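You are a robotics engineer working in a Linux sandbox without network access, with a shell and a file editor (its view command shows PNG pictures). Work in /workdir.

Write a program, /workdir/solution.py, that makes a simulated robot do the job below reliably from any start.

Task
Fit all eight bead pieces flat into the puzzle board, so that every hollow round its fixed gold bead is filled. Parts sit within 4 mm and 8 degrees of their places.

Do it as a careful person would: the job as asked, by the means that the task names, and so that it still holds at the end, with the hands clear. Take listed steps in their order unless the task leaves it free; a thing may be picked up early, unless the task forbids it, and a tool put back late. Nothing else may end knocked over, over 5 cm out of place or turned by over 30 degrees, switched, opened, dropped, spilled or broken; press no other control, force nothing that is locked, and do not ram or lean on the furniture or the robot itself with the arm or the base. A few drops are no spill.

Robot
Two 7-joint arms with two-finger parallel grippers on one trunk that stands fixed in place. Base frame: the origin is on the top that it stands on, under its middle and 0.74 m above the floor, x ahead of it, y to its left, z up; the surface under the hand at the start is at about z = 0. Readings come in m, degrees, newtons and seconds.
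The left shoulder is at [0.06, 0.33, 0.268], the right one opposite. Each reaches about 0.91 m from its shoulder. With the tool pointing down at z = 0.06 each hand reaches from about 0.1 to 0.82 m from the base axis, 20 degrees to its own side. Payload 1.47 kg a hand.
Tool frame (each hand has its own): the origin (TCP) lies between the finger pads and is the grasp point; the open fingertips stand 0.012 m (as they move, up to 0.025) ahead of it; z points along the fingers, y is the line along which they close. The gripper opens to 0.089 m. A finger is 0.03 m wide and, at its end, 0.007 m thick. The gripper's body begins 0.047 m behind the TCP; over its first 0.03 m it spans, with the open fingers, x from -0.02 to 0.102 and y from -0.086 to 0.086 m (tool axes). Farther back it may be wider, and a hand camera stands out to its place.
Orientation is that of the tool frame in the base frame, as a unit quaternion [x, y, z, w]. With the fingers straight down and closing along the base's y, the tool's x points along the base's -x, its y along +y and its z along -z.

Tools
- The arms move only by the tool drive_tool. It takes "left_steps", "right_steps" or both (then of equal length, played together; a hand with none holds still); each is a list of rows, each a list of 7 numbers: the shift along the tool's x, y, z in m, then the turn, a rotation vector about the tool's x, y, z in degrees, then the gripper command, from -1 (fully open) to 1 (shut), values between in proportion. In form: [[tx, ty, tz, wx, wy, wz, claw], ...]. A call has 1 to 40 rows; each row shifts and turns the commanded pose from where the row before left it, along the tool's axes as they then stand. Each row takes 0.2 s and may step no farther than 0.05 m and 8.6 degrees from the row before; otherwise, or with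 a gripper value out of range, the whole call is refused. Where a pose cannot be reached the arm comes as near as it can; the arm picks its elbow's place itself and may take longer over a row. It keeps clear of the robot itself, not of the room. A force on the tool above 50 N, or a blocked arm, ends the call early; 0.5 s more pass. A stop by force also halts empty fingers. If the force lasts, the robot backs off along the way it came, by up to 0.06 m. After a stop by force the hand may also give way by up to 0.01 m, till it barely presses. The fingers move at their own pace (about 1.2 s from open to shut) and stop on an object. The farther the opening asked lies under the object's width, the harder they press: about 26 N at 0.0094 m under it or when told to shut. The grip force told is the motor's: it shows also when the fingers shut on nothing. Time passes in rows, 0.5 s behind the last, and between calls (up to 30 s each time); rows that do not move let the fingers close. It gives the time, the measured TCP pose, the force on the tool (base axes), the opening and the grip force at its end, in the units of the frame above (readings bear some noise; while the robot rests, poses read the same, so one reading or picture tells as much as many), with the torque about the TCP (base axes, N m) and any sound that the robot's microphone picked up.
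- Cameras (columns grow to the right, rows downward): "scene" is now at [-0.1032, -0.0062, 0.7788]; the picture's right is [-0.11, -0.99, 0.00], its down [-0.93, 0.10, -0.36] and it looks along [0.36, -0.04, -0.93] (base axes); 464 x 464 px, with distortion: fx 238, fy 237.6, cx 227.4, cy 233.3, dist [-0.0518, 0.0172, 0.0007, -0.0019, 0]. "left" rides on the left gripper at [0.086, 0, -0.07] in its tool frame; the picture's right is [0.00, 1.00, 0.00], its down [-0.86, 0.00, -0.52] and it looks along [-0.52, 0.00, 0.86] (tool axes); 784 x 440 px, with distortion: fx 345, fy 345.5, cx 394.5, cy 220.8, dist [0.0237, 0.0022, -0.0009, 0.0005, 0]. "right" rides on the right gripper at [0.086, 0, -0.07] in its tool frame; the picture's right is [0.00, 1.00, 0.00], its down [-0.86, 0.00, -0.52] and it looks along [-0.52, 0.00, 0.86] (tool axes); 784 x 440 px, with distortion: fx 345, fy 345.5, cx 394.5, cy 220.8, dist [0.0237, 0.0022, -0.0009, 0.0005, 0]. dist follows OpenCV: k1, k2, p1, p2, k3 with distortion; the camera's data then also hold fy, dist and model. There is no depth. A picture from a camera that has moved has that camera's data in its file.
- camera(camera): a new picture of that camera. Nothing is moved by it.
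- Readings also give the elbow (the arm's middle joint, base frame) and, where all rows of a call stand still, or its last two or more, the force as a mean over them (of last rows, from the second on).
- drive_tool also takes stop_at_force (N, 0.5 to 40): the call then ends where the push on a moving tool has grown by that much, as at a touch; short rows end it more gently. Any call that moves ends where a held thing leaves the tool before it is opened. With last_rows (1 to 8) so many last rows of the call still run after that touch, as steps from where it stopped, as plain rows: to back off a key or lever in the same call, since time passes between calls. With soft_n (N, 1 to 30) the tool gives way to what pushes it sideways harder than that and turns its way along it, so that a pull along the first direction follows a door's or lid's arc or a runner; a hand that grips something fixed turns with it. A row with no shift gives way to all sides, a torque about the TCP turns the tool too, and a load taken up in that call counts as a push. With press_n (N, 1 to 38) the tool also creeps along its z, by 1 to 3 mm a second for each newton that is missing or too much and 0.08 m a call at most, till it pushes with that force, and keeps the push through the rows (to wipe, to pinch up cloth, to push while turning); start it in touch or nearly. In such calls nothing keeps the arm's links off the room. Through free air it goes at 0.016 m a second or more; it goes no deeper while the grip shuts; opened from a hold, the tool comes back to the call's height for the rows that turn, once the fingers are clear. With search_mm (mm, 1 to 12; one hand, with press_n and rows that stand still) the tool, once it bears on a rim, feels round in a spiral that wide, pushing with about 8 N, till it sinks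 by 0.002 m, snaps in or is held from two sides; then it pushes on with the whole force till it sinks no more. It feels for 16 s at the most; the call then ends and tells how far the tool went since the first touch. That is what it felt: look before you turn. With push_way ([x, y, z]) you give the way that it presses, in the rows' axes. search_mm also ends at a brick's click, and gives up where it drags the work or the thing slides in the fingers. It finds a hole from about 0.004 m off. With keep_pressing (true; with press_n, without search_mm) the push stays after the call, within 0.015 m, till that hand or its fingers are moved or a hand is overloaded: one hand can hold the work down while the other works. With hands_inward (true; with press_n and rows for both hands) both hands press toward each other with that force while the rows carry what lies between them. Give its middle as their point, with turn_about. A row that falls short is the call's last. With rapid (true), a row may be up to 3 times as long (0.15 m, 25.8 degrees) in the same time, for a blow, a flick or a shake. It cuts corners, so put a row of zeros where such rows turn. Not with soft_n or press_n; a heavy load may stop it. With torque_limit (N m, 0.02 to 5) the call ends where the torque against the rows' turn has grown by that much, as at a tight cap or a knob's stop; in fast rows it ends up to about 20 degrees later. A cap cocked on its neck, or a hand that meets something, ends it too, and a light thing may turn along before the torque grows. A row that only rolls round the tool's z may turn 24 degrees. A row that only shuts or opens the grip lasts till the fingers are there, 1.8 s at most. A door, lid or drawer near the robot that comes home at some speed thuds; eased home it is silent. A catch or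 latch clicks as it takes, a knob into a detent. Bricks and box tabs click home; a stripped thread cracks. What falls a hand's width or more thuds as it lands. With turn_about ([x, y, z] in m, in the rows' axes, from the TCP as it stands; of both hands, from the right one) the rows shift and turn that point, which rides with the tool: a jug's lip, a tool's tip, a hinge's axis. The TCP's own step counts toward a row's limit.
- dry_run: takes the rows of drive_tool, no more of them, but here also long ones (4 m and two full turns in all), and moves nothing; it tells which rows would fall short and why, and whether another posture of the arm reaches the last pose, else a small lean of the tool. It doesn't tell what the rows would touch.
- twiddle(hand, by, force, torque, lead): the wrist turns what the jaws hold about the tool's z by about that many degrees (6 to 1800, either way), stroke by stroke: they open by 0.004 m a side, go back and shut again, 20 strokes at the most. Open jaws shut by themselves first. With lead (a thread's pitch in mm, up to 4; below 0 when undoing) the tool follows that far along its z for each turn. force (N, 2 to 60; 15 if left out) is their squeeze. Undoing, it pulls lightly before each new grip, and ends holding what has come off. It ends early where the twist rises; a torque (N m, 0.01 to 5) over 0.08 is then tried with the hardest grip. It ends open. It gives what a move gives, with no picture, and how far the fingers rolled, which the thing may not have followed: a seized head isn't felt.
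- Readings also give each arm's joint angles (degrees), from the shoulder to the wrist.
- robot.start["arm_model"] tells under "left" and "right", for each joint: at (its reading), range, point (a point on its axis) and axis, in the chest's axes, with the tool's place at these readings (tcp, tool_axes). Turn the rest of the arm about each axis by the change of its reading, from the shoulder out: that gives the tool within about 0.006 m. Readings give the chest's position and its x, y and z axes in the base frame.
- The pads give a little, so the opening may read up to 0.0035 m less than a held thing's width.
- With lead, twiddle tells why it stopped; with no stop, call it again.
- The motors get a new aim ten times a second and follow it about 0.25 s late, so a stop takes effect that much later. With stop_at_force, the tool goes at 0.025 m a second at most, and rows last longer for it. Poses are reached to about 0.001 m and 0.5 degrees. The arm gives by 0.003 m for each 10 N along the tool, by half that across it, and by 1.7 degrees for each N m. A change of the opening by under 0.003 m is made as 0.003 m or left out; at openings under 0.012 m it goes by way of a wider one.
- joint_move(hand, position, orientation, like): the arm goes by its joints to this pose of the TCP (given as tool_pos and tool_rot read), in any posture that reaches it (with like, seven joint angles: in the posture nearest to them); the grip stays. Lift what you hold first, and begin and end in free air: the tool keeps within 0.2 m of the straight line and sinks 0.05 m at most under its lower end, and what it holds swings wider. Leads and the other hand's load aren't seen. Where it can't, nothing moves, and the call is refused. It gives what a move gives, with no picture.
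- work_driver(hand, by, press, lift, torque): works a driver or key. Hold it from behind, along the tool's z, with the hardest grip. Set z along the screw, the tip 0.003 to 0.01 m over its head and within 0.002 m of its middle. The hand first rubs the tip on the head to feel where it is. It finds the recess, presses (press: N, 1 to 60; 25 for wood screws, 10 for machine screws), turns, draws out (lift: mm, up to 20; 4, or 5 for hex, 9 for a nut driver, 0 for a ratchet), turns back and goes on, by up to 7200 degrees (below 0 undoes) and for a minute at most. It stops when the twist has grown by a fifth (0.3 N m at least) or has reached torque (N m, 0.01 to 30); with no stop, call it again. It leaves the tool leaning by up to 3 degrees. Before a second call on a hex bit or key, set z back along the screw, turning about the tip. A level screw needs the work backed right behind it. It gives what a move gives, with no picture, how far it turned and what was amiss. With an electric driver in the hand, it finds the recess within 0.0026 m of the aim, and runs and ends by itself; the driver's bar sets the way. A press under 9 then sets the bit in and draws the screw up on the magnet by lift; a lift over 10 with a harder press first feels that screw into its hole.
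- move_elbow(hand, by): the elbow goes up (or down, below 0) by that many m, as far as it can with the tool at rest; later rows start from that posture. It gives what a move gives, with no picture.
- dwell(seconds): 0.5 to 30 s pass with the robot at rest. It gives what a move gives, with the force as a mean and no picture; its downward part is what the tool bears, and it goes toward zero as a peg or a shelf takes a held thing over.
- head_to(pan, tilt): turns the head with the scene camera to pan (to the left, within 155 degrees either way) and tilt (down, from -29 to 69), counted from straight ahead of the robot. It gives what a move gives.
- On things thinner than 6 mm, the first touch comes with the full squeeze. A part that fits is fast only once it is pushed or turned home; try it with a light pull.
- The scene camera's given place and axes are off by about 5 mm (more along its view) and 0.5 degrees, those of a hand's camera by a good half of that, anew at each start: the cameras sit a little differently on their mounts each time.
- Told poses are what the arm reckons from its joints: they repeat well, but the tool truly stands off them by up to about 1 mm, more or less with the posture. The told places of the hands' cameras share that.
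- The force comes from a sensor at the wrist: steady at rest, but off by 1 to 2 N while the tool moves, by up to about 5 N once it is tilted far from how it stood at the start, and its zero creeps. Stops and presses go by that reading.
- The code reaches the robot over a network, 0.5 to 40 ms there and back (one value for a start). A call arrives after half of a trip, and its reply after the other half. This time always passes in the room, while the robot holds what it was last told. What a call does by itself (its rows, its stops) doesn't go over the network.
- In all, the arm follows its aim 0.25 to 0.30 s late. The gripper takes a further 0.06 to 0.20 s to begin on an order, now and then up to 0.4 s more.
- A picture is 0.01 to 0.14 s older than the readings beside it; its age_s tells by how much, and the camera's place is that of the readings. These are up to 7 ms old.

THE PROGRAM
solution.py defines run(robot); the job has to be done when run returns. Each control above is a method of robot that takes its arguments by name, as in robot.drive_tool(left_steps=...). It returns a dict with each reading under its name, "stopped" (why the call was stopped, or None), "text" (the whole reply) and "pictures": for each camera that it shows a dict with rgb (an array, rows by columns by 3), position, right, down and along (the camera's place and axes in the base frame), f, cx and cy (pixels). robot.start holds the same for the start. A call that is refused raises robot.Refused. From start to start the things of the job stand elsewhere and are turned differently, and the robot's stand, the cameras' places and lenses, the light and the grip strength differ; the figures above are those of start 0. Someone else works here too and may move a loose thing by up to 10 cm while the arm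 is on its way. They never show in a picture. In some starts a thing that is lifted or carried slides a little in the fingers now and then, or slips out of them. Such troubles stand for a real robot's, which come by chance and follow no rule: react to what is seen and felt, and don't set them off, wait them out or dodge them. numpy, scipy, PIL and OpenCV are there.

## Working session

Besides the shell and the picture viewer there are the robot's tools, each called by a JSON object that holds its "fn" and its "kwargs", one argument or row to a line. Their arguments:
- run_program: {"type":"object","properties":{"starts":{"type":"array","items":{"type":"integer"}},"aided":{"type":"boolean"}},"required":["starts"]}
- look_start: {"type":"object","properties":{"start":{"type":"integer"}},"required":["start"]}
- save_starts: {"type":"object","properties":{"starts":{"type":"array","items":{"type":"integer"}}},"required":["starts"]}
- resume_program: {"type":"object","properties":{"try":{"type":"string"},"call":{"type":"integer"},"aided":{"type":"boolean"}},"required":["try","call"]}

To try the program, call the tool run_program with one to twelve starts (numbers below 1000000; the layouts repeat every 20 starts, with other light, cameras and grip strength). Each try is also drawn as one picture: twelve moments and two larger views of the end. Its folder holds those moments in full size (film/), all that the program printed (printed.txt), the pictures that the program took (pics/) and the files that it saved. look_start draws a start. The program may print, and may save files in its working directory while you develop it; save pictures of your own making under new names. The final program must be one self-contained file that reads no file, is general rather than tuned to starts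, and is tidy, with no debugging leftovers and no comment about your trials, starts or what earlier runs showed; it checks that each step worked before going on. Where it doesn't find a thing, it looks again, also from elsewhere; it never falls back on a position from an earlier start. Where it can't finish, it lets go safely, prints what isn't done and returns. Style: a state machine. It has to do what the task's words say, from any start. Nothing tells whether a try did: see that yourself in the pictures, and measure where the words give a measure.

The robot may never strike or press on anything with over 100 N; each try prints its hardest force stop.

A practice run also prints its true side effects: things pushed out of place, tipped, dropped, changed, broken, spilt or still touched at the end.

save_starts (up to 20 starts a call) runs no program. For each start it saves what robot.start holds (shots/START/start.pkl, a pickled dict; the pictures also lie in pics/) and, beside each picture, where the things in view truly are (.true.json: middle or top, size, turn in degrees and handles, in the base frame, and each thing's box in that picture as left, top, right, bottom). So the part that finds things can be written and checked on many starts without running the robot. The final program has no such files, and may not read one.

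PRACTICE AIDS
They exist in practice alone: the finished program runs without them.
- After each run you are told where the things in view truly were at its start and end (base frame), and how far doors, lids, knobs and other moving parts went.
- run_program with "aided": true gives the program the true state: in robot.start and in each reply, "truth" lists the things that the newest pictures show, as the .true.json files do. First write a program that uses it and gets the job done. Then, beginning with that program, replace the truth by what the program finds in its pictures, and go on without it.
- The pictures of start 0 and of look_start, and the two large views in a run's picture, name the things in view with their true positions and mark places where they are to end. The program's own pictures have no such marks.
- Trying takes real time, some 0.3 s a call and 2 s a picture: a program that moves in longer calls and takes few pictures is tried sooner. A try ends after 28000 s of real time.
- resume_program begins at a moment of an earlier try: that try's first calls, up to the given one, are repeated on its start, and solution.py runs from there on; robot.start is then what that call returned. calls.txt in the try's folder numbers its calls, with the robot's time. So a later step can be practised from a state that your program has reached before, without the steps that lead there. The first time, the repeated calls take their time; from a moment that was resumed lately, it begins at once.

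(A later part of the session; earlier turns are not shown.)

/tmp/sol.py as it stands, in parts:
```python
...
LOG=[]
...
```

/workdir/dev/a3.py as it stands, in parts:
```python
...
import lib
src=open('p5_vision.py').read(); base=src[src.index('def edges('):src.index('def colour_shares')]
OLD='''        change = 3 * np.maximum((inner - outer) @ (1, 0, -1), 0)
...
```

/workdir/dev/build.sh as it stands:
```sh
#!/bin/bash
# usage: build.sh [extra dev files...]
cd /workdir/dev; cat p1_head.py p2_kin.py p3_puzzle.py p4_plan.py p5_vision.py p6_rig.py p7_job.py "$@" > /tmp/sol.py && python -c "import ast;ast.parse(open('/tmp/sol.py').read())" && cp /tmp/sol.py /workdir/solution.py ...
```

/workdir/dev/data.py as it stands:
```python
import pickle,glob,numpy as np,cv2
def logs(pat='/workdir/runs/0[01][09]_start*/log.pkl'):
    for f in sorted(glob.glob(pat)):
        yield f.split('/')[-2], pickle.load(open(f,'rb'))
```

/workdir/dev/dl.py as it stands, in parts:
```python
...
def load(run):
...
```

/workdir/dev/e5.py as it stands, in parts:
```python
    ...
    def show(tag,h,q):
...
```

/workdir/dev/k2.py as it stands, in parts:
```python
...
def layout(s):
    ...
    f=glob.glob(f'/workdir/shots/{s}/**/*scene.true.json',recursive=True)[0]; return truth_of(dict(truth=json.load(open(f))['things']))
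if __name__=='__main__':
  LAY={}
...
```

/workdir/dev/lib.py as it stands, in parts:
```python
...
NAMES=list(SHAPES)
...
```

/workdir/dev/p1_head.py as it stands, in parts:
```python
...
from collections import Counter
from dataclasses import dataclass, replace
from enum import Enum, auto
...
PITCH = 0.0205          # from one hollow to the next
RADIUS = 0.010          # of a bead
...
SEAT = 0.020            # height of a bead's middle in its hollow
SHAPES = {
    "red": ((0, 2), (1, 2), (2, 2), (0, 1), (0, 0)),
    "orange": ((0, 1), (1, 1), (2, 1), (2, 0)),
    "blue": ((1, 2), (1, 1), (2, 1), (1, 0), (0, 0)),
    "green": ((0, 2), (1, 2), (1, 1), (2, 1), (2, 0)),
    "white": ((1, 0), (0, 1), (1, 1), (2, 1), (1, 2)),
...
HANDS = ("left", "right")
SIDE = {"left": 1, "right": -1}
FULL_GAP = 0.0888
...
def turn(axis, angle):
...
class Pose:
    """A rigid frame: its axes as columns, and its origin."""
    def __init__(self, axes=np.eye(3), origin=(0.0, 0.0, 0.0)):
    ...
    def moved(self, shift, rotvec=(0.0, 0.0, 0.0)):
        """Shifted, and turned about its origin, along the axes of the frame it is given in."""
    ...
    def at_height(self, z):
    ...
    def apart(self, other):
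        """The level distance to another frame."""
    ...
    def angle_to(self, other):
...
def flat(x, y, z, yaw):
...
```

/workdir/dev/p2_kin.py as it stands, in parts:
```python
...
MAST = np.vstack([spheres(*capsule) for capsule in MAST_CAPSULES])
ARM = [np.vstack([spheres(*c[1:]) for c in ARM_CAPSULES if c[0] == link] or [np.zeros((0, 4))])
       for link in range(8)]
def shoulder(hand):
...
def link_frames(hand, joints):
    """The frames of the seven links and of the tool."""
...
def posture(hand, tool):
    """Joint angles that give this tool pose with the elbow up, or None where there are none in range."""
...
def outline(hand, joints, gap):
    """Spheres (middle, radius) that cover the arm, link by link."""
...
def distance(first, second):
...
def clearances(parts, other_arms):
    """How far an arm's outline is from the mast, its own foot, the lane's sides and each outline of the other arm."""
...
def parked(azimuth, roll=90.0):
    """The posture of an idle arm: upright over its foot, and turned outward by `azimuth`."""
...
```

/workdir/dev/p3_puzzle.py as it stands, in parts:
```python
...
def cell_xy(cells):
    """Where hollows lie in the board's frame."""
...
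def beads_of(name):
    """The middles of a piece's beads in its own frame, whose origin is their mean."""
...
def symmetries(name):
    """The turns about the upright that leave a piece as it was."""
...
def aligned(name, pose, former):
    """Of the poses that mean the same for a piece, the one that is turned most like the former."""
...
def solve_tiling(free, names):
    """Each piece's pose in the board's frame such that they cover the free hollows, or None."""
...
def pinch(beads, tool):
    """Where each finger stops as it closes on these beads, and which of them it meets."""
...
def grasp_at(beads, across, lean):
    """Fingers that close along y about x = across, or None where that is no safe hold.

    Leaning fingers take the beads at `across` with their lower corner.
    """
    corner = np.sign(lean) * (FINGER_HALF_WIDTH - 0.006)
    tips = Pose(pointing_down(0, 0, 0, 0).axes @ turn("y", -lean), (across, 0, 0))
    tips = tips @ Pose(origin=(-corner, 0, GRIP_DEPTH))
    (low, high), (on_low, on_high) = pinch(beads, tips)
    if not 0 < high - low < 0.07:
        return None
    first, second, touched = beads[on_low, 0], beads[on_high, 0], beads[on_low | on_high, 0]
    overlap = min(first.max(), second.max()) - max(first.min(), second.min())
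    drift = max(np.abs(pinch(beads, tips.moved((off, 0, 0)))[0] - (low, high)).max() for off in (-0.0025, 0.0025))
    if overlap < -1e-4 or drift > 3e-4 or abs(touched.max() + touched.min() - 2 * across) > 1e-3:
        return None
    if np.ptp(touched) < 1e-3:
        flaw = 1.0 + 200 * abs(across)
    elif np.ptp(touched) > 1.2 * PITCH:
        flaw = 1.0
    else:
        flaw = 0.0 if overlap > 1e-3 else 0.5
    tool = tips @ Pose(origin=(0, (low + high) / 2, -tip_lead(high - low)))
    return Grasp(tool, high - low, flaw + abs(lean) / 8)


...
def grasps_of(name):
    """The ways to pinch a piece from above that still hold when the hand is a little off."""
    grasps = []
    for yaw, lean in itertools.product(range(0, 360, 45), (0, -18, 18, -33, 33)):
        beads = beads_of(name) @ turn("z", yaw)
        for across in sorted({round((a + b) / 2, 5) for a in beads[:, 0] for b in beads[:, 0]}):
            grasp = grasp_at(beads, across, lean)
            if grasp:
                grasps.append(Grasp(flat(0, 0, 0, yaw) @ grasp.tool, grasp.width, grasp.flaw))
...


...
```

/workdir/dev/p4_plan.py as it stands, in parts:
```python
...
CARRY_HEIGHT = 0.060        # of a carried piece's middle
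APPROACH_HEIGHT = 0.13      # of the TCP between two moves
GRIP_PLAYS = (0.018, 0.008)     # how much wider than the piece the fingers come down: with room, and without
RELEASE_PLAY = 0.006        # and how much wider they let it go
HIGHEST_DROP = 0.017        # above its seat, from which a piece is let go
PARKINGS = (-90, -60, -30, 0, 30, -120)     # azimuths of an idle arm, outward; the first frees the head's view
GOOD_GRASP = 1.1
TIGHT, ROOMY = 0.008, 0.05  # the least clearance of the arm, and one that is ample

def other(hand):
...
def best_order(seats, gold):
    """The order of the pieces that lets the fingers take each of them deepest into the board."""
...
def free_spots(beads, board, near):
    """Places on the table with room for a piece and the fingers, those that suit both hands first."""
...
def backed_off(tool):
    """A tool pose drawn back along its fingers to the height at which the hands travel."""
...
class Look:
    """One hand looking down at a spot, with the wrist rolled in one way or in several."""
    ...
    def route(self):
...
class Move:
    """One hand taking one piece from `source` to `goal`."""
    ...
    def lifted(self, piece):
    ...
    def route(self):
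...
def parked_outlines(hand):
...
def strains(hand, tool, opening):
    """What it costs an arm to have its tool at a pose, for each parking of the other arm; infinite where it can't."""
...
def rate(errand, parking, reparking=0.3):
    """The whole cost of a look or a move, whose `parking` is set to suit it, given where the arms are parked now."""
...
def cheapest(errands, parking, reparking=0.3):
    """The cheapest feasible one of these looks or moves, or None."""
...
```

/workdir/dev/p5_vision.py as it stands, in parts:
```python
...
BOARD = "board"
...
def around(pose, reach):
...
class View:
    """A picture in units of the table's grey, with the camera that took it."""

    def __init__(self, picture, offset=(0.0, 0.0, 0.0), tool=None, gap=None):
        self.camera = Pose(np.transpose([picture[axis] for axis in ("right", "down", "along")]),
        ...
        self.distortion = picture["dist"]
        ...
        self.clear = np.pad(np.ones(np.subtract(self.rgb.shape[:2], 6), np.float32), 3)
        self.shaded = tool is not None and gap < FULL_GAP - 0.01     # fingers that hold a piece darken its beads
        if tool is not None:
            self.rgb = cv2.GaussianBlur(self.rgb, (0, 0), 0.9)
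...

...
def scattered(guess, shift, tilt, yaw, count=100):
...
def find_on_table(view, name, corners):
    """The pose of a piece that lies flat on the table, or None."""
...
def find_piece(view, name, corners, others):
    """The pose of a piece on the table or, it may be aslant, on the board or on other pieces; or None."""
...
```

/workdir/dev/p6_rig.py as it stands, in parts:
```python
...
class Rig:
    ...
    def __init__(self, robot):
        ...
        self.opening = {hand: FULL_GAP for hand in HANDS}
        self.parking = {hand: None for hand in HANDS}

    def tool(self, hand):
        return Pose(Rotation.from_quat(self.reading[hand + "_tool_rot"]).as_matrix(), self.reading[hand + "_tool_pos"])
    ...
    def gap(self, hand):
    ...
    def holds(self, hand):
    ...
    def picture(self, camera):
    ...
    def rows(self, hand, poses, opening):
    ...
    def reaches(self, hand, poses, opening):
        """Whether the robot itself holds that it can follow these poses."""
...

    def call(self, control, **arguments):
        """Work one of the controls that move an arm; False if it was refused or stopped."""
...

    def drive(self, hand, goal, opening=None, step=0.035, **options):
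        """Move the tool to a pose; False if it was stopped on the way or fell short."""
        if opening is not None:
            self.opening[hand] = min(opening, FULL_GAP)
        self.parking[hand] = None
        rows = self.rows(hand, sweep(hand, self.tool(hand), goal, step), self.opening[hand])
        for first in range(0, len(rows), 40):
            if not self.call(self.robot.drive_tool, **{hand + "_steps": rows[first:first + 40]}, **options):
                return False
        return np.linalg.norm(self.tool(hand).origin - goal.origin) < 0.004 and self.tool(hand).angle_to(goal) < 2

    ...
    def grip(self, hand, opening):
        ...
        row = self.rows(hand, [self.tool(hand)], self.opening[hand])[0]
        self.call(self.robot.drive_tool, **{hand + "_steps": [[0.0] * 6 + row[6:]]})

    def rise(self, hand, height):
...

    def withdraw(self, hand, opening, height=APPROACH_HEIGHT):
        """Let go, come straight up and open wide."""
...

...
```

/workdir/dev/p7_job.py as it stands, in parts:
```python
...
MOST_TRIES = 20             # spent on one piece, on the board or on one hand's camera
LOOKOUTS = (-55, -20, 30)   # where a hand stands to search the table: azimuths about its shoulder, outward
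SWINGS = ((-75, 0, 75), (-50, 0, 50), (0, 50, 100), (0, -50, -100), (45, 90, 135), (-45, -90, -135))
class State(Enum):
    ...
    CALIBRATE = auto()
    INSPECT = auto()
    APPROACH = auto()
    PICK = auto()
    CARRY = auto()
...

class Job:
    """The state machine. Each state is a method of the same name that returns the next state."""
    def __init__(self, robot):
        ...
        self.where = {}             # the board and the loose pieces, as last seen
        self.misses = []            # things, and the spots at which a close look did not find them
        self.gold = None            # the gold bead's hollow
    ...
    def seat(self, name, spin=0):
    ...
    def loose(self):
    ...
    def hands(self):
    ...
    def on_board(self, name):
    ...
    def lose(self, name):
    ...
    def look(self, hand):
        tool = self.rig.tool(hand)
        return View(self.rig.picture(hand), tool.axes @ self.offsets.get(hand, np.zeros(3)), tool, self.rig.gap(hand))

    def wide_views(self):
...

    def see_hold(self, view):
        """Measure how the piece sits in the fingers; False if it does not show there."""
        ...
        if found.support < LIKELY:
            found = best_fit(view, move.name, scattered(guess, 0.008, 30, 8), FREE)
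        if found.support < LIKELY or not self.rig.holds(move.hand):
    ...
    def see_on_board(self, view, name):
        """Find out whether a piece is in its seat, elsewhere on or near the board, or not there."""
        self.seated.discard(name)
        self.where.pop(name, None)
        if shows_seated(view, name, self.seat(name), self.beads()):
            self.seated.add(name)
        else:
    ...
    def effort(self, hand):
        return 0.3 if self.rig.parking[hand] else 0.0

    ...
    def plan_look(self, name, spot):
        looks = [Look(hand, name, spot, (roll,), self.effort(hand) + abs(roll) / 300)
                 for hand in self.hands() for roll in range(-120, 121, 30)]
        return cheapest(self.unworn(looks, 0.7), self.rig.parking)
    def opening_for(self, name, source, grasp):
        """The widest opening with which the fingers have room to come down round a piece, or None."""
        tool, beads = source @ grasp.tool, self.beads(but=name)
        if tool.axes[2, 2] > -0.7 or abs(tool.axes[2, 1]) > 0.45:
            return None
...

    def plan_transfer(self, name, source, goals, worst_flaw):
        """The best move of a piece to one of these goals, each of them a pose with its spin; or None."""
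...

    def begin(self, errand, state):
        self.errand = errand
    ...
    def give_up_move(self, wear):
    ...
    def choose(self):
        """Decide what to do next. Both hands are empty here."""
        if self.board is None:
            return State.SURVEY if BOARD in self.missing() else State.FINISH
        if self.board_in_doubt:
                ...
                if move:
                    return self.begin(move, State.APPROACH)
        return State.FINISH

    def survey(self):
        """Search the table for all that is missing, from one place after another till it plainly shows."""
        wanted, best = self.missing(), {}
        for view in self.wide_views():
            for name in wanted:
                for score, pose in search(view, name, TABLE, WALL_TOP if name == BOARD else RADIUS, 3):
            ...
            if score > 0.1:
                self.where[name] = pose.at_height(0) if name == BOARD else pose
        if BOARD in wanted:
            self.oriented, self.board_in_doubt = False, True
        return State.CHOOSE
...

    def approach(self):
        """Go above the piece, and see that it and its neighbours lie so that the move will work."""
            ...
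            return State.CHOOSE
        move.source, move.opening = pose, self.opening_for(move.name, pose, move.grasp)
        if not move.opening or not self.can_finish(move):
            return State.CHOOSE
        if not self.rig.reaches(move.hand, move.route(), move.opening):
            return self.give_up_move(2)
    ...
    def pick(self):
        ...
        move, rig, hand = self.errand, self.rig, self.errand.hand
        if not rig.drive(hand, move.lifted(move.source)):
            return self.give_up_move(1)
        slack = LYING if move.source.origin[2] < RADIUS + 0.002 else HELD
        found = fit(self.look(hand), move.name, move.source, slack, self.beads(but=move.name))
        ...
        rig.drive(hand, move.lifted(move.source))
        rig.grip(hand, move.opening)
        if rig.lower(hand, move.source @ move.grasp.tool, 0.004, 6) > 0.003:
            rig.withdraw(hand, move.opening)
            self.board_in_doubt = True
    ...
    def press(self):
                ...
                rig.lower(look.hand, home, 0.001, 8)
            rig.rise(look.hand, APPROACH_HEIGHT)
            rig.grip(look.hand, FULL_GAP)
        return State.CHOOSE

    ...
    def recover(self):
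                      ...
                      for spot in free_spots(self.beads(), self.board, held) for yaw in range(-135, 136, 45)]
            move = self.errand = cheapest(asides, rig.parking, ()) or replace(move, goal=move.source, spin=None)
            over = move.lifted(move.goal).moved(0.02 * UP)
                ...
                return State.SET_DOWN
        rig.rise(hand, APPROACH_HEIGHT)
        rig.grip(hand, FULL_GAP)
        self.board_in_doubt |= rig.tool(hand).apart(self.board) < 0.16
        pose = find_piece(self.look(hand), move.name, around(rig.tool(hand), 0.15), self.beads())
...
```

```bash
cd /workdir/dev; cat > ed.py <<'E'
def sub(f,a,b):
    s=open(f).read(); assert s.count(a)==1,(f,s.count(a),a); open(f,'w').write(s.replace(a,b))
def between(f,a,b,new):
    s=open(f).read(); assert s.count(a)==1,(f,s.count(a),a); i=s.index(a); j=s.index(b,i) if b else len(s); open(f,'w').write(s[:i]+new+s[j:])
E
python - <<'E'
from ed import *
between('p3_puzzle.py','''    drift = max(''','''    tool = tips @''','''    skew = np.degrees(np.arctan2(max(0.0, -overlap), high - low))       # of the line between the two contacts
    drift = max(np.abs(pinch(beads, tips.moved((off, 0, 0)))[0] - (low, high)).max() for off in (-0.0025, 0.0025))
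    if skew > 13 or drift > 3e-4 or abs(touched.max() + touched.min() - 2 * across) > 1e-3:
        return None
    if np.ptp(touched) < 1e-3 or skew > 0.2:
        flaw = 1.0 + 200 * abs(across) + skew / 2
    elif np.ptp(touched) > 1.2 * PITCH:
        flaw = 1.0
    else:
        flaw = 0.0 if overlap > 1e-3 else 0.5
''')
sub('p3_puzzle.py','itertools.product(range(0, 360, 45), (0, -18, 18, -33, 33))','itertools.product(range(0, 360, 15), (0, 18, -18, -33, -48))')
sub('p3_puzzle.py',"Leaning fingers take the beads at `across` with their lower corner.","Leaning fingers take the beads at `across` with their lower corner; a positive lean lowers the camera.")

f='p6_rig.py'
sub(f,'''        self.parking = {hand: None for hand in HANDS}
''','''        self.parking = {hand: None for hand in HANDS}
        self.bumps = 0
''')
between(f,'    def call(self','    def drive(','')
sub(f,'''            if not self.call(self.robot.drive_tool, **{hand + "_steps": rows[first:first + 40]}, **options):
                return False
''','''            if not self.play(hand, rows[first:first + 40], **options):
                return False
''')
sub(f,'''    def drive(self, hand, goal, opening=None, step=0.035, **options):
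        """Move the tool to a pose; False if it was stopped on the way or fell short."""
        if opening is not None:
            self.opening[hand] = min(opening, FULL_GAP)
''','''    def play(self, hand, rows, **options):
        try:
            self.reading = self.robot.drive_tool(**{hand + "_steps": rows}, **options)
        except self.robot.Refused:
            return False
        return not self.reading["stopped"]

    def drive(self, hand, goal, step=0.035, **options):
        """Move the tool to a pose; False if it was stopped on the way or fell short."""
''')
sub(f,'''        self.call(self.robot.drive_tool, **{hand + "_steps": [[0.0] * 6 + row[6:]]})''','''        self.play(hand, [[0.0] * 6 + row[6:]])''')
between(f,'    def withdraw(',None,'''    def withdraw(self, hand, opening, height=CLEAR_HEIGHT):
        """Let go and come straight up."""
        self.grip(hand, opening)
        self.rise(hand, height)

    def crowding(self, hand, postures):
        """How tight it gets for an arm that goes by its joints through these postures: 0 with ample room."""
        other_arm = np.vstack(outline(other(hand), self.joints(other(hand)), FULL_GAP))
        rooms = []
        for start, end in zip([self.joints(hand)] + postures, postures):
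            for joints in np.linspace(start, end, 2 + int(np.abs(end - start)[:6].max() / 6) + 4)[1:]:
                parts = outline(hand, joints, self.opening[hand])
                rooms.append(min(*clearances(parts, [other_arm]), (parts[7][:, 2] - parts[7][:, 3]).min() - 0.04))
        return np.sum(np.maximum(1 - np.array(rooms) / ROOMY, 0) ** 3)

    def travel(self, hand, joints):
        """Take an empty hand to a posture, by way of a roomy one where the straight way is tight."""
        self.rise(hand, CLEAR_HEIGHT)
        if self.tool(hand).origin[2] < APPROACH_HEIGHT - 0.01:
            self.drive(hand, backed_off(self.tool(hand)))
        self.parking[hand] = None
        leave, arrive = (np.array([np.clip(q[0], 0, 45), -14, 0, 128, 0, 66, q[6]]) for q in (self.joints(hand), joints))
        ways = [[joints], [arrive, joints], [leave, joints], [leave, arrive, joints]]
        for way in sorted(ways, key=lambda way: 0.1 * len(way) + self.crowding(hand, way)):
            with suppress(self.robot.Refused):
                return all(self.joint_move(hand, stop) for stop in way)
        return False

    def joint_move(self, hand, joints):
        goal = link_frames(hand, joints)[7]
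        self.reading = self.robot.joint_move(hand=hand, position=goal.origin.tolist(), like=joints.tolist(),
                                             orientation=Rotation.from_matrix(goal.axes).as_quat().tolist())
        self.bumps += bool(self.reading["stopped"])
        return np.linalg.norm(self.tool(hand).origin - goal.origin) < 0.01

    def park(self, hand, azimuth=PARKINGS[0]):
        if self.parking[hand] != azimuth:
            roll = float(np.clip(self.joints(hand)[6], -120, 120))
            if self.travel(hand, parked(azimuth, roll)):
                self.parking[hand] = azimuth
        return self.parking[hand] == azimuth

    def park_both(self):
        for hand in sorted(HANDS, key=lambda hand: self.parking[hand] is not None):
            self.park(hand)

    def start(self, errand):
        """Take a hand to where a look or a move begins, with the other arm out of its way."""
        hand, idle = errand.hand, other(errand.hand)
        if errand.opening < self.opening[hand]:
            self.grip(hand, errand.opening)
        if self.parking[idle] != errand.parking and self.tool(hand).apart(Pose(origin=shoulder(idle))) < 0.33:
            self.park(hand)
        if not (self.park(idle, errand.parking) and self.travel(hand, posture(hand, next(errand.route())))):
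            return False
        if errand.opening > self.opening[hand]:
            self.grip(hand, errand.opening)
        return True
''')
sub('p1_head.py','from dataclasses','from contextlib import suppress\nfrom dataclasses')
sub('p4_plan.py','APPROACH_HEIGHT = 0.13      # of the TCP between two moves\n','CLEAR_HEIGHT = 0.07         # of the TCP, with the fingers clear of the board and the pieces\nAPPROACH_HEIGHT = 0.13      # of the TCP between two moves\n')

f='p5_vision.py'
sub(f,'def __init__(self, picture, offset=(0.0, 0.0, 0.0), tool=None, gap=None):','def __init__(self, picture, offset=(0.0, 0.0, 0.0), tool=None, gap=None, shaded=False):')
sub(f,'        self.shaded = tool is not None and gap < FULL_GAP - 0.01     # fingers that hold a piece darken its beads\n','        self.shaded = shaded        # fingers that hold a piece darken its beads\n')

f='p7_job.py'
sub(f,'LOOKOUTS = (-55, -20, 30) ','LOOKOUTS = (-55, -20, 12) ')
sub(f,'    INSPECT = auto()\n','    INSPECT = auto()\n    LOCATE = auto()\n')
sub(f,'''        self.misses = [] ''','''        self.vague = set()          # those of them that were only seen from afar
        self.misses = [] ''')
sub(f,'''        tool = self.rig.tool(hand)
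        return View(self.rig.picture(hand), tool.axes @ self.offsets.get(hand, np.zeros(3)), tool, self.rig.gap(hand))
''','''        rig, tool = self.rig, self.rig.tool(hand)
        return View(rig.picture(hand), tool.axes @ self.offsets.get(hand, np.zeros(3)), tool, rig.gap(hand), rig.holds(hand))
''')
sub(f,'''    def see_hold(self, view):''','''    def see_piece(self, view, name):
        """Bring the poses of a loose piece and its neighbours up to date; False if it does not show."""
        former = self.where[name]
        corners = around(former, 0.13)
        for neighbour in self.loose():
            if neighbour != name:
                self.where[neighbour] = find_on_table(view, neighbour, corners) or self.where[neighbour]
        pose = find_piece(view, name, corners, self.beads(but=name))
        if pose is None:
            self.board_in_doubt = self.on_board(name)
            self.lose(name)
            return False
        self.where[name] = aligned(name, pose, former)
        self.vague.discard(name)
        return True

    def see_hold(self, view):''')
sub(f,'scattered(guess, 0.008, 30, 8)','scattered(guess, 0.008, 30, 15)')
sub(f,'''        return 0.3 if self.rig.parking[hand] else 0.0''','''        return 0.0 if self.rig.parking[hand] is None else 0.3''')
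sub(f,'''        looks = [Look(hand, name, spot, (roll,), self.effort(hand) + abs(roll) / 300)
                 for hand in self.hands() for roll in range(-120, 121, 30)]''','''        looks = [Look(hand, name, spot, (roll,), self.effort(hand) + abs(roll) / 300 + 30 * aside, aside)
                 for hand in self.hands() for roll in range(-120, 121, 30) for aside in (0.02, 0.07)]''')
sub(f,'tool.axes[2, 2] > -0.7 or','tool.axes[2, 2] > -0.6 or')
between(f,'    def plan_transfer(','    def begin(','''    def moves(self, name, grasp, source, goals):
        """The moves with one grasp to these goals, each of them a pose with its spin, whose two ends may work."""
        ends = [(hand, goal, spin) for hand in self.hands() for goal, spin in goals
                if all(strains(hand, piece @ grasp.tool, grasp.width).min() < np.inf for piece in (source, goal))]
        opening = self.opening_for(name, source, grasp) if ends else None
        for hand, goal, spin in ends if opening else ():
            cramped, askew = opening < grasp.width + GRIP_PLAYS[0], abs((source @ grasp.tool).axes[2, 1])
            move = Move(hand, name, grasp, opening, source, goal, grasp.flaw + cramped + 4 * askew, spin)
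            drop, worn = self.drop(move), self.worn[move.key]
            if drop < HIGHEST_DROP and worn < 2:
                yield replace(move, cost=move.cost + 250 * drop + 2 * worn + self.effort(hand))

    def plan_transfer(self, name, source, goals, worst_flaw=np.inf):
        """The best move of a piece to one of these goals, or None."""
        best, least = None, np.inf
        for grasp in grasps_of(name):
            for move in self.moves(name, grasp, source, goals) if grasp.flaw < min(least, worst_flaw) else ():
                cost = rate(move, self.rig.parking) if move.cost < least else np.inf
                if cost < least:
                    best, least = move, cost
        return best

    def plan_move(self, name):
        """A move into the board or, where that has no good grasp, to a place on the table from which it has."""
        source, beads = self.where[name], self.beads(but=name)
        seats = [(self.seat(name, spin), spin) for spin in symmetries(name)]
        blocked = cdist((self.seat(name) @ beads_of(name))[:, :2], beads[:, :2]).min() < 0.016
        spots = [[spot @ flat(0, 0, 0, yaw) for yaw in (0, 90, 180, 270)] for spot in free_spots(beads, self.board, source)]
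        for worst_flaw in () if blocked else (GOOD_GRASP, FAIR_GRASP, np.inf):
            move = self.plan_transfer(name, source, seats, worst_flaw)
            for turns in spots:
                move = move or self.plan_transfer(
                    name, source, [(goal, None) for goal in turns if self.plan_transfer(name, goal, seats, worst_flaw)])
            if move:
                return move
        if self.on_board(name):
            return self.plan_transfer(name, source, [(goal, None) for turns in spots for goal in turns])
        return None

    def can_finish(self, move):
        """Whether a move can be made with the other arm left where it is."""
        return rate(move, self.rig.parking, np.inf) < np.inf and self.drop(move) < HIGHEST_DROP

''')
sub('p4_plan.py','GOOD_GRASP = 1.1\n','GOOD_GRASP, FAIR_GRASP = 1.1, 6.5       # the greatest flaws of such grasps\n')
sub(f,'''        if self.board is None:
            return State.SURVEY if''','''        if self.rig.bumps > 2:
            return State.FINISH
        if self.board is None:
            return State.SURVEY if''')
sub(f,'''                    return self.begin(move, State.APPROACH)
''','''                    return self.begin(move, State.APPROACH)
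                if name in self.vague:
                    look = self.plan_look(name, self.where[name])
                    if look:
                        return self.begin(look, State.LOCATE)
                    self.lose(name)
                    return State.CHOOSE
''')
sub(f,'''                self.where[name] = pose.at_height(0) if name == BOARD else pose
''','''                self.where[name] = pose.at_height(0) if name == BOARD else pose
                self.vague.add(name)
''')
between(f,'    def approach(self)','        move.source, move.opening = pose','''    def locate(self):
        """Take a close look at a piece for which no move was found from afar."""
        look = self.errand
        self.worn[look.key] += 1
        if self.rig.start(look):
            self.see_piece(self.look(look.hand), look.name)
        return State.CHOOSE

    def approach(self):
        """Go above the piece, and see that it and its neighbours lie so that the move will work."""
        move = self.errand
        if not self.rig.start(move):
            return self.give_up_move(1)
        if not self.see_piece(self.look(move.hand), move.name):
            return State.CHOOSE
        pose = self.where[move.name]
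        if pose.apart(move.source) > 0.03 or pose.angle_to(move.source) > 25:
            return State.CHOOSE
''')
sub(f,'self.rig.reaches(move.hand, move.route(), move.opening)','self.rig.reaches(move.hand, list(move.route()), move.opening)')
sub(f,'''        rig.drive(hand, move.lifted(move.source))
        rig.grip(hand, move.opening)
''','''        rig.grip(hand, move.opening)
        rig.drive(hand, move.lifted(move.source))
''')
sub(f,'''            rig.rise(look.hand, APPROACH_HEIGHT)
            rig.grip(look.hand, FULL_GAP)
''','''            rig.rise(look.hand, CLEAR_HEIGHT)
''')
sub(f,'cheapest(asides, rig.parking, ())','cheapest(asides, rig.parking, np.inf)')
sub(f,'''        rig.rise(hand, APPROACH_HEIGHT)
        rig.grip(hand, FULL_GAP)
        self.board_in_doubt |=''','''        rig.rise(hand, CLEAR_HEIGHT)
        rig.grip(hand, move.opening)
        rig.drive(hand, backed_off(rig.tool(hand)))
        self.board_in_doubt |=''')
sub(f,'''        self.seated.discard(name)
        self.where.pop(name, None)
''','''        self.seated.discard(name)
        self.vague.discard(name)
        self.where.pop(name, None)
''')
E
cat > s1.py <<'E'
# offline planner run over the layouts, with perfect execution
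from k2 import *
class Fake:
    start={}; Refused=KeyError
SEATS=solve_tiling({(x,y) for x in range(6) for y in range(6)}-{(2,4)},NAMES); ORDER=best_order(SEATS,np.r_[cell_xy((2,4)),SEAT])
def minroom(m):
    k=PARKINGS.index(m.parking)
    return min(clearances(outline(m.hand,posture(m.hand,t),m.opening),parked_outlines(other(m.hand)))[k] for t in m.route())
def job_of(B,P):
    j=Job(Fake()); j.where={BOARD:B,**P}; j.gold=(2,4); j.seats=SEATS; j.order=ORDER; j.rig.parking={'left':None,'right':-90}; return j
def sim(B,P,moves=None):
    j=job_of(B,P); out=[]; T=0
    for _ in range(24):
        t=time.process_time(); m=next((m for m in (j.plan_move(n) for n in j.loose()) if m),None); T=max(T,time.process_time()-t)
        if m is None: break
        if moves is not None: moves.append(m)
        r=minroom(m); d=j.drop(m)
        if m.spin is None or m.grasp.flaw>1.1 or r<0.025 or d>0.0136: out.append('%s:%s%s f%.1f r%.0f d%.0f'%(m.name,m.hand[0],'R' if m.spin is None else '',m.grasp.flaw,r*1e3,d*1e3))
        j.rig.parking={m.hand:None,other(m.hand):m.parking}
        if m.spin is None: j.where[m.name]=m.goal
        else: j.seated.add(m.name); del j.where[m.name]
    return j.loose(),round(T,1),out
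def gold_layout(s):
    B,P=layout(s); return B,P
if __name__=='__main__':
    print(ORDER)
    for s in range(20):
        B,P=gold_layout(s); print(s,round(B.yaw),*sim(B,P),flush=True)
E
time python s1.py
```

```text
['black', 'blue', 'purple', 'pink', 'red', 'orange', 'green', 'white']
0 -157 [] 1.1 ['black:rR f0.0 r39 d0', 'pink:lR f9.6 r18 d0', 'red:lR f5.7 r43 d0', 'orange:l f0.0 r19 d5', 'green:l f0.5 r15 d13']
1 -125 [] 0.2 []
2 63 [] 0.2 ['blue:l f0.5 r16 d0']
3 107 [] 0.4 []
4 109 [] 0.3 []
5 8 [] 0.9 ['white:lR f3.2 r13 d0']
6 -149 [] 0.3 []
7 -66 [] 0.3 ['black:r f0.0 r8 d5']
8 -124 [] 0.2 []
9 -16 [] 0.2 []
10 -88 [] 0.4 []
11 -178 [] 0.2 []
12 -80 [] 0.7 ['black:rR f3.1 r9 d0', 'purple:l f0.5 r9 d5']
13 -3 [] 0.5 ['white:l f1.0 r14 d13']
14 79 [] 0.6 ['purple:r f0.5 r13 d13', 'pink:rR f7.0 r11 d0', 'orange:l f0.5 r17 d5']
15 88 [] 0.4 []
16 75 [] 0.4 []
17 -80 [] 0.2 []
18 153 [] 0.4 ['pink:lR f3.2 r124 d0']
19 93 [] 0.1 []
real	0m30.253s
user	0m28.763s
sys	0m0.707s
```

```bash
cd /workdir/dev; cat > probe2.py <<'E'


import pickle as _pk, traceback as _tb
def run(robot):
    global TIGHT
    TIGHT=0.0
    j=Job(robot); rig=j.rig; LOG=[]; rng=np.random.default_rng(int(abs(robot.start['left_tool_pos'][0])*1e4))
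    j.where={BOARD:flat(2,2,0,0)}; j.gold=(2,4)
    rig.park_both(); rig.picture('scene')
    N=list(SHAPES); k=0
    try:
      while len(LOG)<70:
        n=N[rng.integers(8)]; G=grasps_of(n); g=G[rng.integers(len(G))]; h=HANDS[rng.integers(2)]; kind=('own','other','mast')[len(LOG)%3]
        if kind=='mast': o=turn('z',rng.uniform(-80,80))@(rng.uniform(.1,.16),0,0)
        else:
            f=h if kind=='own' else other(h); o=shoulder(f)+turn('z',SIDE[f]*rng.uniform(-125,25))@(rng.uniform(.11,.2),0,0)
        src=flat(o[0],o[1],RADIUS,rng.uniform(0,360)); op=j.opening_for(n,src,g)
        if not op: continue
        m=Move(h,n,g,op,src,src,0.0)
        if rate(m,rig.parking,0.0)==np.inf: continue
        route=list(m.route())[:4]; k=PARKINGS.index(m.parking)
        rooms=[clearances(outline(h,posture(h,t),op),parked_outlines(other(h)))[k] for t in route]
        if min(rooms)>0.03: continue
        ok=rig.start(m); text=None
        if ok:
            try: text=robot.dry_run(**{h+'_steps':rig.rows(h,route,op)})['text']
            except robot.Refused as x: text='REFUSED '+str(x)
        LOG.append(dict(kind=kind,h=h,n=n,op=op,route=[(t.axes,t.origin) for t in route],rooms=rooms,ok=ok,text=text,parking=m.parking,q=rig.joints(h),qo=rig.joints(other(h)),bumps=rig.bumps))
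        if rig.bumps: print('bump',rig.reading['stopped']); break
      rig.park_both()
    except Exception: print(_tb.format_exc())
    print(len(LOG),sum(l['ok'] for l in LOG),sum('fall short' in (l['text'] or '') for l in LOG))
    _pk.dump(LOG,open('probe.pkl','wb'))
E
./build.sh probe2.py
```

```text
1515 /workdir/solution.py
```

{"fn": "run_program", "kwargs": {
  "starts": [114,100,110],
  "aided": true
}}

```text
start 114: the program ran to its end; ended at 652 s after 372 calls; force stops 0; side effects: none; picture: runs/013_start114/film.png
truly, at the start (base frame, m): puzzle board middle [0.237, -0.07, 0.015], turned 79.0 degrees; bead puzzle piece middle [0.19, 0.084, 0.01], turned -68.0 degrees; bead puzzle piece middle [0.16, -0.252, 0.01], turned 85.0 degrees; bead puzzle piece middle [0.292, 0.169, 0.01], turned 32.0 degrees; bead puzzle piece middle [0.46, -0.164, 0.01], turned 131.0 degrees; bead puzzle piece middle [0.071, -0.149, 0.01], turned -156.0 degrees; bead puzzle piece middle [0.003, 0.224, 0.01], turned -129.0 degrees; bead puzzle piece middle [0.102, -0.012, 0.01], turned -171.0 degrees; bead puzzle piece middle [0.295, -0.203, 0.01], turned 77.0 degrees
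truly, at the end (base frame, m): puzzle board middle [0.237, -0.07, 0.015], turned 79.0 degrees; bead puzzle piece middle [0.19, 0.084, 0.01], turned -68.0 degrees; bead puzzle piece middle [0.16, -0.252, 0.01], turned 85.0 degrees; bead puzzle piece middle [0.292, 0.169, 0.01], turned 32.0 degrees; bead puzzle piece middle [0.46, -0.164, 0.01], turned 131.0 degrees; bead puzzle piece middle [0.071, -0.149, 0.01], turned -156.0 degrees; bead puzzle piece middle [0.003, 0.224, 0.01], turned -129.0 degrees; bead puzzle piece middle [0.102, -0.012, 0.01], turned -171.0 degrees; bead puzzle piece middle [0.295, -0.203, 0.01], turned 77.0 degrees
70 62 4

start 100: the program ran to its end; ended at 652 s after 368 calls; force stops 0; side effects: none; picture: runs/013_start100/film.png
truly, at the start (base frame, m): puzzle board middle [0.135, -0.174, 0.015], turned -157.0 degrees; bead puzzle piece middle [0.245, -0.416, 0.01], turned -2.0 degrees; bead puzzle piece middle [0.386, 0.332, 0.01], turned 166.0 degrees; bead puzzle piece middle [0.323, -0.132, 0.01], turned -47.0 degrees; bead puzzle piece middle [0.197, 0.021, 0.01], turned 33.0 degrees; bead puzzle piece middle [0.409, 0.012, 0.01], turned -97.0 degrees; bead puzzle piece middle [0.349, -0.267, 0.01], turned 5.0 degrees; bead puzzle piece middle [0.171, -0.355, 0.01], turned -84.0 degrees; bead puzzle piece middle [0.195, 0.261, 0.01], turned -148.0 degrees; stock box middle [0.645, 0.436, 0.075], turned -92.0 degrees; stock box middle [0.645, 0.44, 0.025], turned -85.0 degrees
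truly, at the end (base frame, m): puzzle board middle [0.135, -0.174, 0.015], turned -157.0 degrees; bead puzzle piece middle [0.245, -0.416, 0.01], turned -2.0 degrees; bead puzzle piece middle [0.386, 0.332, 0.01], turned 166.0 degrees; bead puzzle piece middle [0.323, -0.132, 0.01], turned -47.0 degrees; bead puzzle piece middle [0.197, 0.021, 0.01], turned 33.0 degrees; bead puzzle piece middle [0.409, 0.012, 0.01], turned -97.0 degrees; bead puzzle piece middle [0.349, -0.267, 0.01], turned 5.0 degrees; bead puzzle piece middle [0.171, -0.355, 0.01], turned -84.0 degrees; bead puzzle piece middle [0.195, 0.261, 0.01], turned -148.0 degrees
70 65 5

start 110: the program ran to its end; ended at 666 s after 362 calls; force stops 0; side effects: none; picture: runs/013_start110/film.png
truly, at the start (base frame, m): puzzle board middle [0.276, -0.024, 0.015], turned -88.0 degrees; bead puzzle piece middle [0.127, -0.095, 0.01], turned 68.0 degrees; bead puzzle piece middle [0.342, 0.289, 0.01], turned -116.0 degrees; bead puzzle piece middle [0.279, -0.426, 0.01], turned -103.0 degrees; bead puzzle piece middle [0.315, 0.144, 0.01], turned -52.0 degrees; bead puzzle piece middle [0.171, 0.216, 0.01], turned -149.0 degrees; bead puzzle piece middle [0.475, -0.005, 0.01], turned 112.0 degrees; bead puzzle piece middle [0.317, -0.249, 0.01], turned 125.0 degrees; bead puzzle piece middle [0.422, 0.171, 0.01], turned 12.0 degrees; stock box middle [0.645, 0.486, 0.075], turned -92.0 degrees
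truly, at the end (base frame, m): puzzle board middle [0.276, -0.024, 0.015], turned -88.0 degrees; bead puzzle piece middle [0.127, -0.095, 0.01], turned 68.0 degrees; bead puzzle piece middle [0.342, 0.289, 0.01], turned -116.0 degrees; bead puzzle piece middle [0.279, -0.426, 0.01], turned -103.0 degrees; bead puzzle piece middle [0.315, 0.144, 0.01], turned -52.0 degrees; bead puzzle piece middle [0.171, 0.216, 0.01], turned -149.0 degrees; bead puzzle piece middle [0.475, -0.005, 0.01], turned 112.0 degrees; bead puzzle piece middle [0.317, -0.249, 0.01], turned 125.0 degrees; bead puzzle piece middle [0.422, 0.171, 0.01], turned 12.0 degrees
70 67 5
```

```bash
cd /workdir/dev; cat > pr2.py <<'E'
from lib import *
A=[l for f in glob.glob('/workdir/runs/013*/probe.pkl') for l in pickle.load(open(f,'rb'))]
def pairs(h,q,op,az):
    parts=outline(h,q,op); O=outline(other(h),parked(az),FULL_GAP); R=[]
    for i,p in enumerate(parts):
        if not len(p) or i==0: continue
        for k,s in enumerate(p):
            s=s[None]
            d=cdist(s[:,:3],MAST[:,:3])-s[:,3:]-MAST[:,3]; R.append((d.min(),'L%d.%d-mast%d'%(i,k,d.argmin())))
            for m,o in enumerate(O):
                if len(o): R.append((distance(s,o),'L%d.%d-o%d'%(i,k,m)))
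            if i>=5:
                for m in (0,1): R.append((distance(s,parts[m]),'L%d.%d-s%d'%(i,k,m)))
    return min(R)
for kind in ('own','other','mast'):
    print(kind)
    for l in sorted([l for l in A if l['kind']==kind],key=lambda l:min(l['rooms'])):
        bad=not l['ok'] or 'fall short' in l['text']
        P=[pairs(l['h'],posture(l['h'],Pose(*t)),l['op'],l['parking']) for t in l['route'][:3]]
        if bad: print('  BAD',l['h'][0],l['parking'],[(round(float(d)*1e3),w) for d,w in P],'tilt %.0f'%Pose(*l['route'][0]).tilt,'start' if not l['ok'] else l['text'][:170].replace('\n',' '))
    print('  ok rooms',[round(min(l['rooms'])*1e3) for l in sorted([l for l in A if l['kind']==kind and l['ok'] and 'fall short' not in l['text']],key=lambda l:min(l['rooms']))])
    print('  ok start rooms',sorted(round(l['rooms'][0]*1e3) for l in A if l['kind']==kind and l['ok']))
print(len(ARM[7]),np.round(ARM[7],3)); print(np.round(MAST[:26],3))
E
python pr2.py
```

```text
own
  ok rooms [0, 0, 1, 2, 2, 6, 6, 6, 6, 7, 7, 7, 8, 8, 8, 8, 9, 10, 10, 10, 11, 11, 11, 12, 12, 13, 14, 14, 14, 15, 15, 15, 15, 16, 16, 16, 16, 16, 17, 17, 17, 17, 18, 18, 18, 18, 19, 19, 19, 19, 19, 20, 21, 21, 21, 21, 22, 23, 24, 25, 26, 26, 26, 28, 28, 28, 28, 28, 28, 29, 29, 30]
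  ok start rooms [4, 5, 6, 6, 6, 6, 7, 8, 8, 10, 10, 10, 11, 13, 13, 13, 14, 15, 16, 16, 16, 16, 17, 17, 17, 18, 18, 18, 18, 18, 19, 19, 19, 20, 20, 20, 21, 21, 21, 22, 26, 27, 27, 28, 28, 29, 29, 30, 34, 35, 36, 36, 36, 37, 37, 37, 37, 38, 39, 39, 39, 40, 42, 43, 43, 44, 46, 46, 47, 48, 50, 54]
other
  BAD l -60 [(0, 'L7.16-o0'), (0, 'L7.16-o0'), (2, 'L7.16-o0')] tilt 0 start
  BAD l -30 [(5, 'L7.6-o0'), (10, 'L7.2-o0'), (0, 'L4.3-o0')] tilt 0 start
  BAD l -30 [(3, 'L7.4-o0'), (8, 'L7.2-o0'), (1, 'L5.3-o0')] tilt 0 start
  BAD r -120 [(3, 'L7.6-o0'), (4, 'L5.3-o0'), (6, 'L5.3-o0')] tilt 33 start
  BAD r -30 [(3, 'L7.16-o0'), (15, 'L7.16-o0'), (13, 'L5.3-o0')] tilt 18 start
  BAD r -60 [(3, 'L7.35-o0'), (11, 'L7.35-o0'), (11, 'L7.35-o0')] tilt 18 start
  BAD l -90 [(4, 'L7.28-o0'), (4, 'L7.28-o0'), (4, 'L7.28-o0')] tilt 18 start
  BAD r -90 [(4, 'L7.4-o0'), (4, 'L7.16-o0'), (6, 'L7.16-o0')] tilt 0 right hand would fall short: row 2, 3, 4 (row 2: the arm would meet the robot's body; short by 0.024 m and 0.0 degrees; no clear posture reaches the last pose from here; 
  BAD r -90 [(7, 'L4.0-mast48'), (4, 'L4.0-mast46'), (4, 'L4.0-mast44')] tilt 0 right hand would fall short: row 2, 3, 4 (row 2: the arm would meet the robot's body; short by 0.032 m and 0.0 degrees; no clear posture reaches the last pose from here; 
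  BAD r -60 [(9, 'L7.16-o0'), (6, 'L7.16-o0'), (5, 'L7.16-o0')] tilt 18 right hand would fall short: row 2, 3, 4 (row 2: the arm would meet the other arm; short by 0.01 m and 0.0 degrees; no clear posture reaches the last pose from here; it d
  BAD l -30 [(27, 'L7.16-o0'), (5, 'L7.16-o0'), (7, 'L7.16-o0')] tilt 33 left hand would fall short: row 2, 3, 4 (row 2: the arm would meet the robot's body; short by 0.022 m and 0.0 degrees; no clear posture reaches the last pose from here)
  BAD r -120 [(6, 'L7.28-o0'), (12, 'L7.28-o0'), (11, 'L7.28-o0')] tilt 18 start
  BAD r -60 [(8, 'L7.35-o0'), (7, 'L7.35-o0'), (7, 'L7.35-o0')] tilt 0 start
  BAD l -90 [(23, 'L7.4-o0'), (7, 'L7.28-o0'), (8, 'L7.28-o0')] tilt 33 left hand would fall short: row 2, 3, 4 (row 2: the arm would meet the robot's body; short by 0.032 m and 0.0 degrees; no clear posture reaches the last pose from here; i
  BAD l -120 [(8, 'L7.28-o0'), (8, 'L7.28-o0'), (7, 'L7.28-o0')] tilt 0 start
  BAD l -60 [(8, 'L7.37-o0'), (13, 'L7.37-o0'), (12, 'L5.3-o0')] tilt 18 start
  BAD l -90 [(9, 'L7.28-o0'), (9, 'L7.28-o0'), (8, 'L7.28-o0')] tilt 0 start
  BAD l -90 [(10, 'L7.28-o0'), (10, 'L7.28-o0'), (9, 'L7.28-o0')] tilt 0 start
  BAD l -30 [(11, 'L7.28-o0'), (11, 'L7.28-o0'), (10, 'L7.28-o0')] tilt 0 start
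  BAD r -90 [(11, 'L7.35-o0'), (11, 'L7.35-o0'), (10, 'L7.35-o0')] tilt 0 start
  BAD l -120 [(15, 'L4.0-mast48'), (12, 'L4.0-mast46'), (11, 'L4.0-mast44')] tilt 0 left hand would fall short: row 2, 3 (row 2: the arm would meet the robot's body; short by 0.034 m and 0.0 degrees; no clear posture reaches the last pose from here; it d
  BAD r -30 [(14, 'L7.16-o0'), (16, 'L7.16-o0'), (17, 'L7.16-o0')] tilt 0 right hand would fall short: row 2, 3 (row 2: the arm would meet the robot's body; short by 0.003 m and 0.0 degrees; no clear posture reaches the last pose from here; it 
  BAD r -30 [(18, 'L7.6-o0'), (22, 'L7.2-o0'), (14, 'L4.3-o0')] tilt 0 start
  BAD l -90 [(14, 'L7.28-o0'), (15, 'L7.28-o0'), (16, 'L7.28-o0')] tilt 33 left hand would fall short: row 3 (row 3: the arm would meet the robot's body; short by 0.02 m and 0.0 degrees; another posture of the arm reaches the last pose)
  BAD r 0 [(22, 'L7.16-o0'), (15, 'L7.30-o0'), (14, 'L7.29-o0')] tilt 33 right hand would fall short: row 2, 3, 4 (row 2: the arm would meet the robot's body; short by 0.028 m and 0.0 degrees; no clear posture reaches the last pose from here)
  BAD r -90 [(26, 'L7.35-o0'), (15, 'L7.35-o0'), (15, 'L7.35-o0')] tilt 18 right hand would fall short: row 3 (row 3: the arm would meet the robot's body; short by 0.006 m and 0.0 degrees; another posture of the arm reaches the last pose)
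  BAD r -30 [(24, 'L7.28-o0'), (20, 'L7.28-o0'), (16, 'L4.3-o0')] tilt 18 right hand would fall short: row 3 (row 3: the arm would meet the robot's body; short by 0.019 m and 0.0 degrees; another posture of the arm reaches the last pose)
  BAD r -30 [(16, 'L7.37-o0'), (21, 'L7.37-o0'), (20, 'L4.3-o0')] tilt 18 right hand would fall short: row 3 (row 3: the arm would meet the robot's body; short by 0.015 m and 0.0 degrees; another posture of the arm reaches the last pose)
  BAD r -90 [(17, 'L7.35-o0'), (17, 'L7.35-o0'), (17, 'L7.35-o0')] tilt 18 right hand would fall short: row 3 (row 3: the arm would meet the robot's body; short by 0.016 m and 0.0 degrees; another posture of the arm reaches the last pose)
  BAD l -30 [(29, 'L7.29-o0'), (26, 'L7.29-o0'), (26, 'L7.29-o0')] tilt 18 left hand would fall short: row 3 (row 3: the arm would meet the robot's body; short by 0.015 m and 0.0 degrees; another posture of the arm reaches the last pose)
  ok rooms [0, 1, 2, 4, 6, 7, 8, 8, 10, 12, 15, 16, 17, 17, 19, 20, 21, 21, 22, 22, 22, 23, 23, 24, 24, 24, 26, 26, 28, 28, 28, 28, 28, 28, 29, 29, 29, 29, 29]
  ok start rooms [4, 7, 9, 11, 11, 13, 14, 14, 15, 15, 15, 16, 16, 16, 17, 17, 17, 20, 20, 21, 21, 22, 23, 23, 23, 24, 24, 25, 25, 26, 26, 27, 27, 28, 28, 28, 29, 33, 33, 34, 36, 37, 39, 39, 41, 43, 43, 44, 45, 45, 45, 46, 47]
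mast
  ok rooms [0, 0, 1, 1, 1, 1, 2, 2, 2, 3, 4, 4, 4, 4, 4, 5, 5, 5, 6, 6, 6, 6, 7, 7, 7, 8, 8, 8, 9, 9, 9, 10, 10, 10, 10, 11, 11, 11, 12, 12, 13, 13, 14, 14, 14, 14, 14, 16, 16, 16, 17, 17, 18, 19, 20, 20, 20, 21, 21, 23, 23, 23, 23, 24, 24, 25, 27, 28, 29]
  ok start rooms [4, 5, 7, 8, 13, 13, 14, 16, 17, 18, 19, 19, 20, 21, 23, 24, 24, 25, 25, 25, 26, 26, 26, 28, 28, 28, 28, 29, 29, 29, 30, 31, 32, 34, 36, 36, 36, 37, 37, 37, 37, 37, 38, 38, 39, 39, 39, 41, 41, 42, 42, 43, 43, 44, 44, 45, 46, 46, 49, 50, 51, 52, 52, 52, 56, 60, 64, 65, 72]
22 [[ 0.     0.    -0.24   0.045]
 [ 0.     0.    -0.212  0.045]
 [ 0.     0.    -0.183  0.045]
 [ 0.     0.    -0.155  0.045]
 [ 0.    -0.017 -0.135  0.039]
 [ 0.     0.    -0.135  0.039]
 [ 0.     0.017 -0.135  0.039]
 [ 0.    -0.025 -0.1    0.032]
 [ 0.    -0.008 -0.1    0.032]
 [ 0.     0.008 -0.1    0.032]
 [ 0.     0.025 -0.1    0.032]
 [ 0.    -0.032 -0.07   0.025]
 [ 0.    -0.016 -0.07   0.025]
 [ 0.     0.    -0.07   0.025]
 [ 0.     0.016 -0.07   0.025]
 [ 0.     0.032 -0.07   0.025]
 [ 0.09   0.    -0.075  0.024]
 [ 0.078  0.    -0.086  0.024]
 [ 0.066  0.    -0.097  0.024]
 [ 0.054  0.    -0.108  0.024]
 [ 0.042  0.    -0.119  0.024]
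 [ 0.03   0.    -0.13   0.024]]
[[ 0.     0.     0.     0.056]
 [ 0.     0.     0.02   0.056]
 [ 0.     0.     0.04   0.056]
 [-0.11   0.01   0.098  0.018]
 [-0.098  0.01   0.098  0.018]
 [-0.085  0.01   0.098  0.018]
 [-0.073  0.01   0.098  0.018]
 [-0.061  0.01   0.098  0.018]
 [-0.049  0.01   0.098  0.018]
 [-0.036  0.01   0.098  0.018]
 [-0.024  0.01   0.098  0.018]
 [-0.012  0.01   0.098  0.018]
 [ 0.001  0.01   0.098  0.018]
 [ 0.013  0.01   0.098  0.018]
 [ 0.025  0.01   0.098  0.018]
 [ 0.037  0.01   0.098  0.018]
 [ 0.05   0.01   0.098  0.018]
 [ 0.062  0.01   0.098  0.018]
 [-0.11  -0.01   0.098  0.018]
 [-0.098 -0.01   0.098  0.018]
 [-0.085 -0.01   0.098  0.018]
 [-0.073 -0.01   0.098  0.018]
 [-0.061 -0.01   0.098  0.018]
 [-0.049 -0.01   0.098  0.018]
 [-0.036 -0.01   0.098  0.018]
 [-0.024 -0.01   0.098  0.018]]
```

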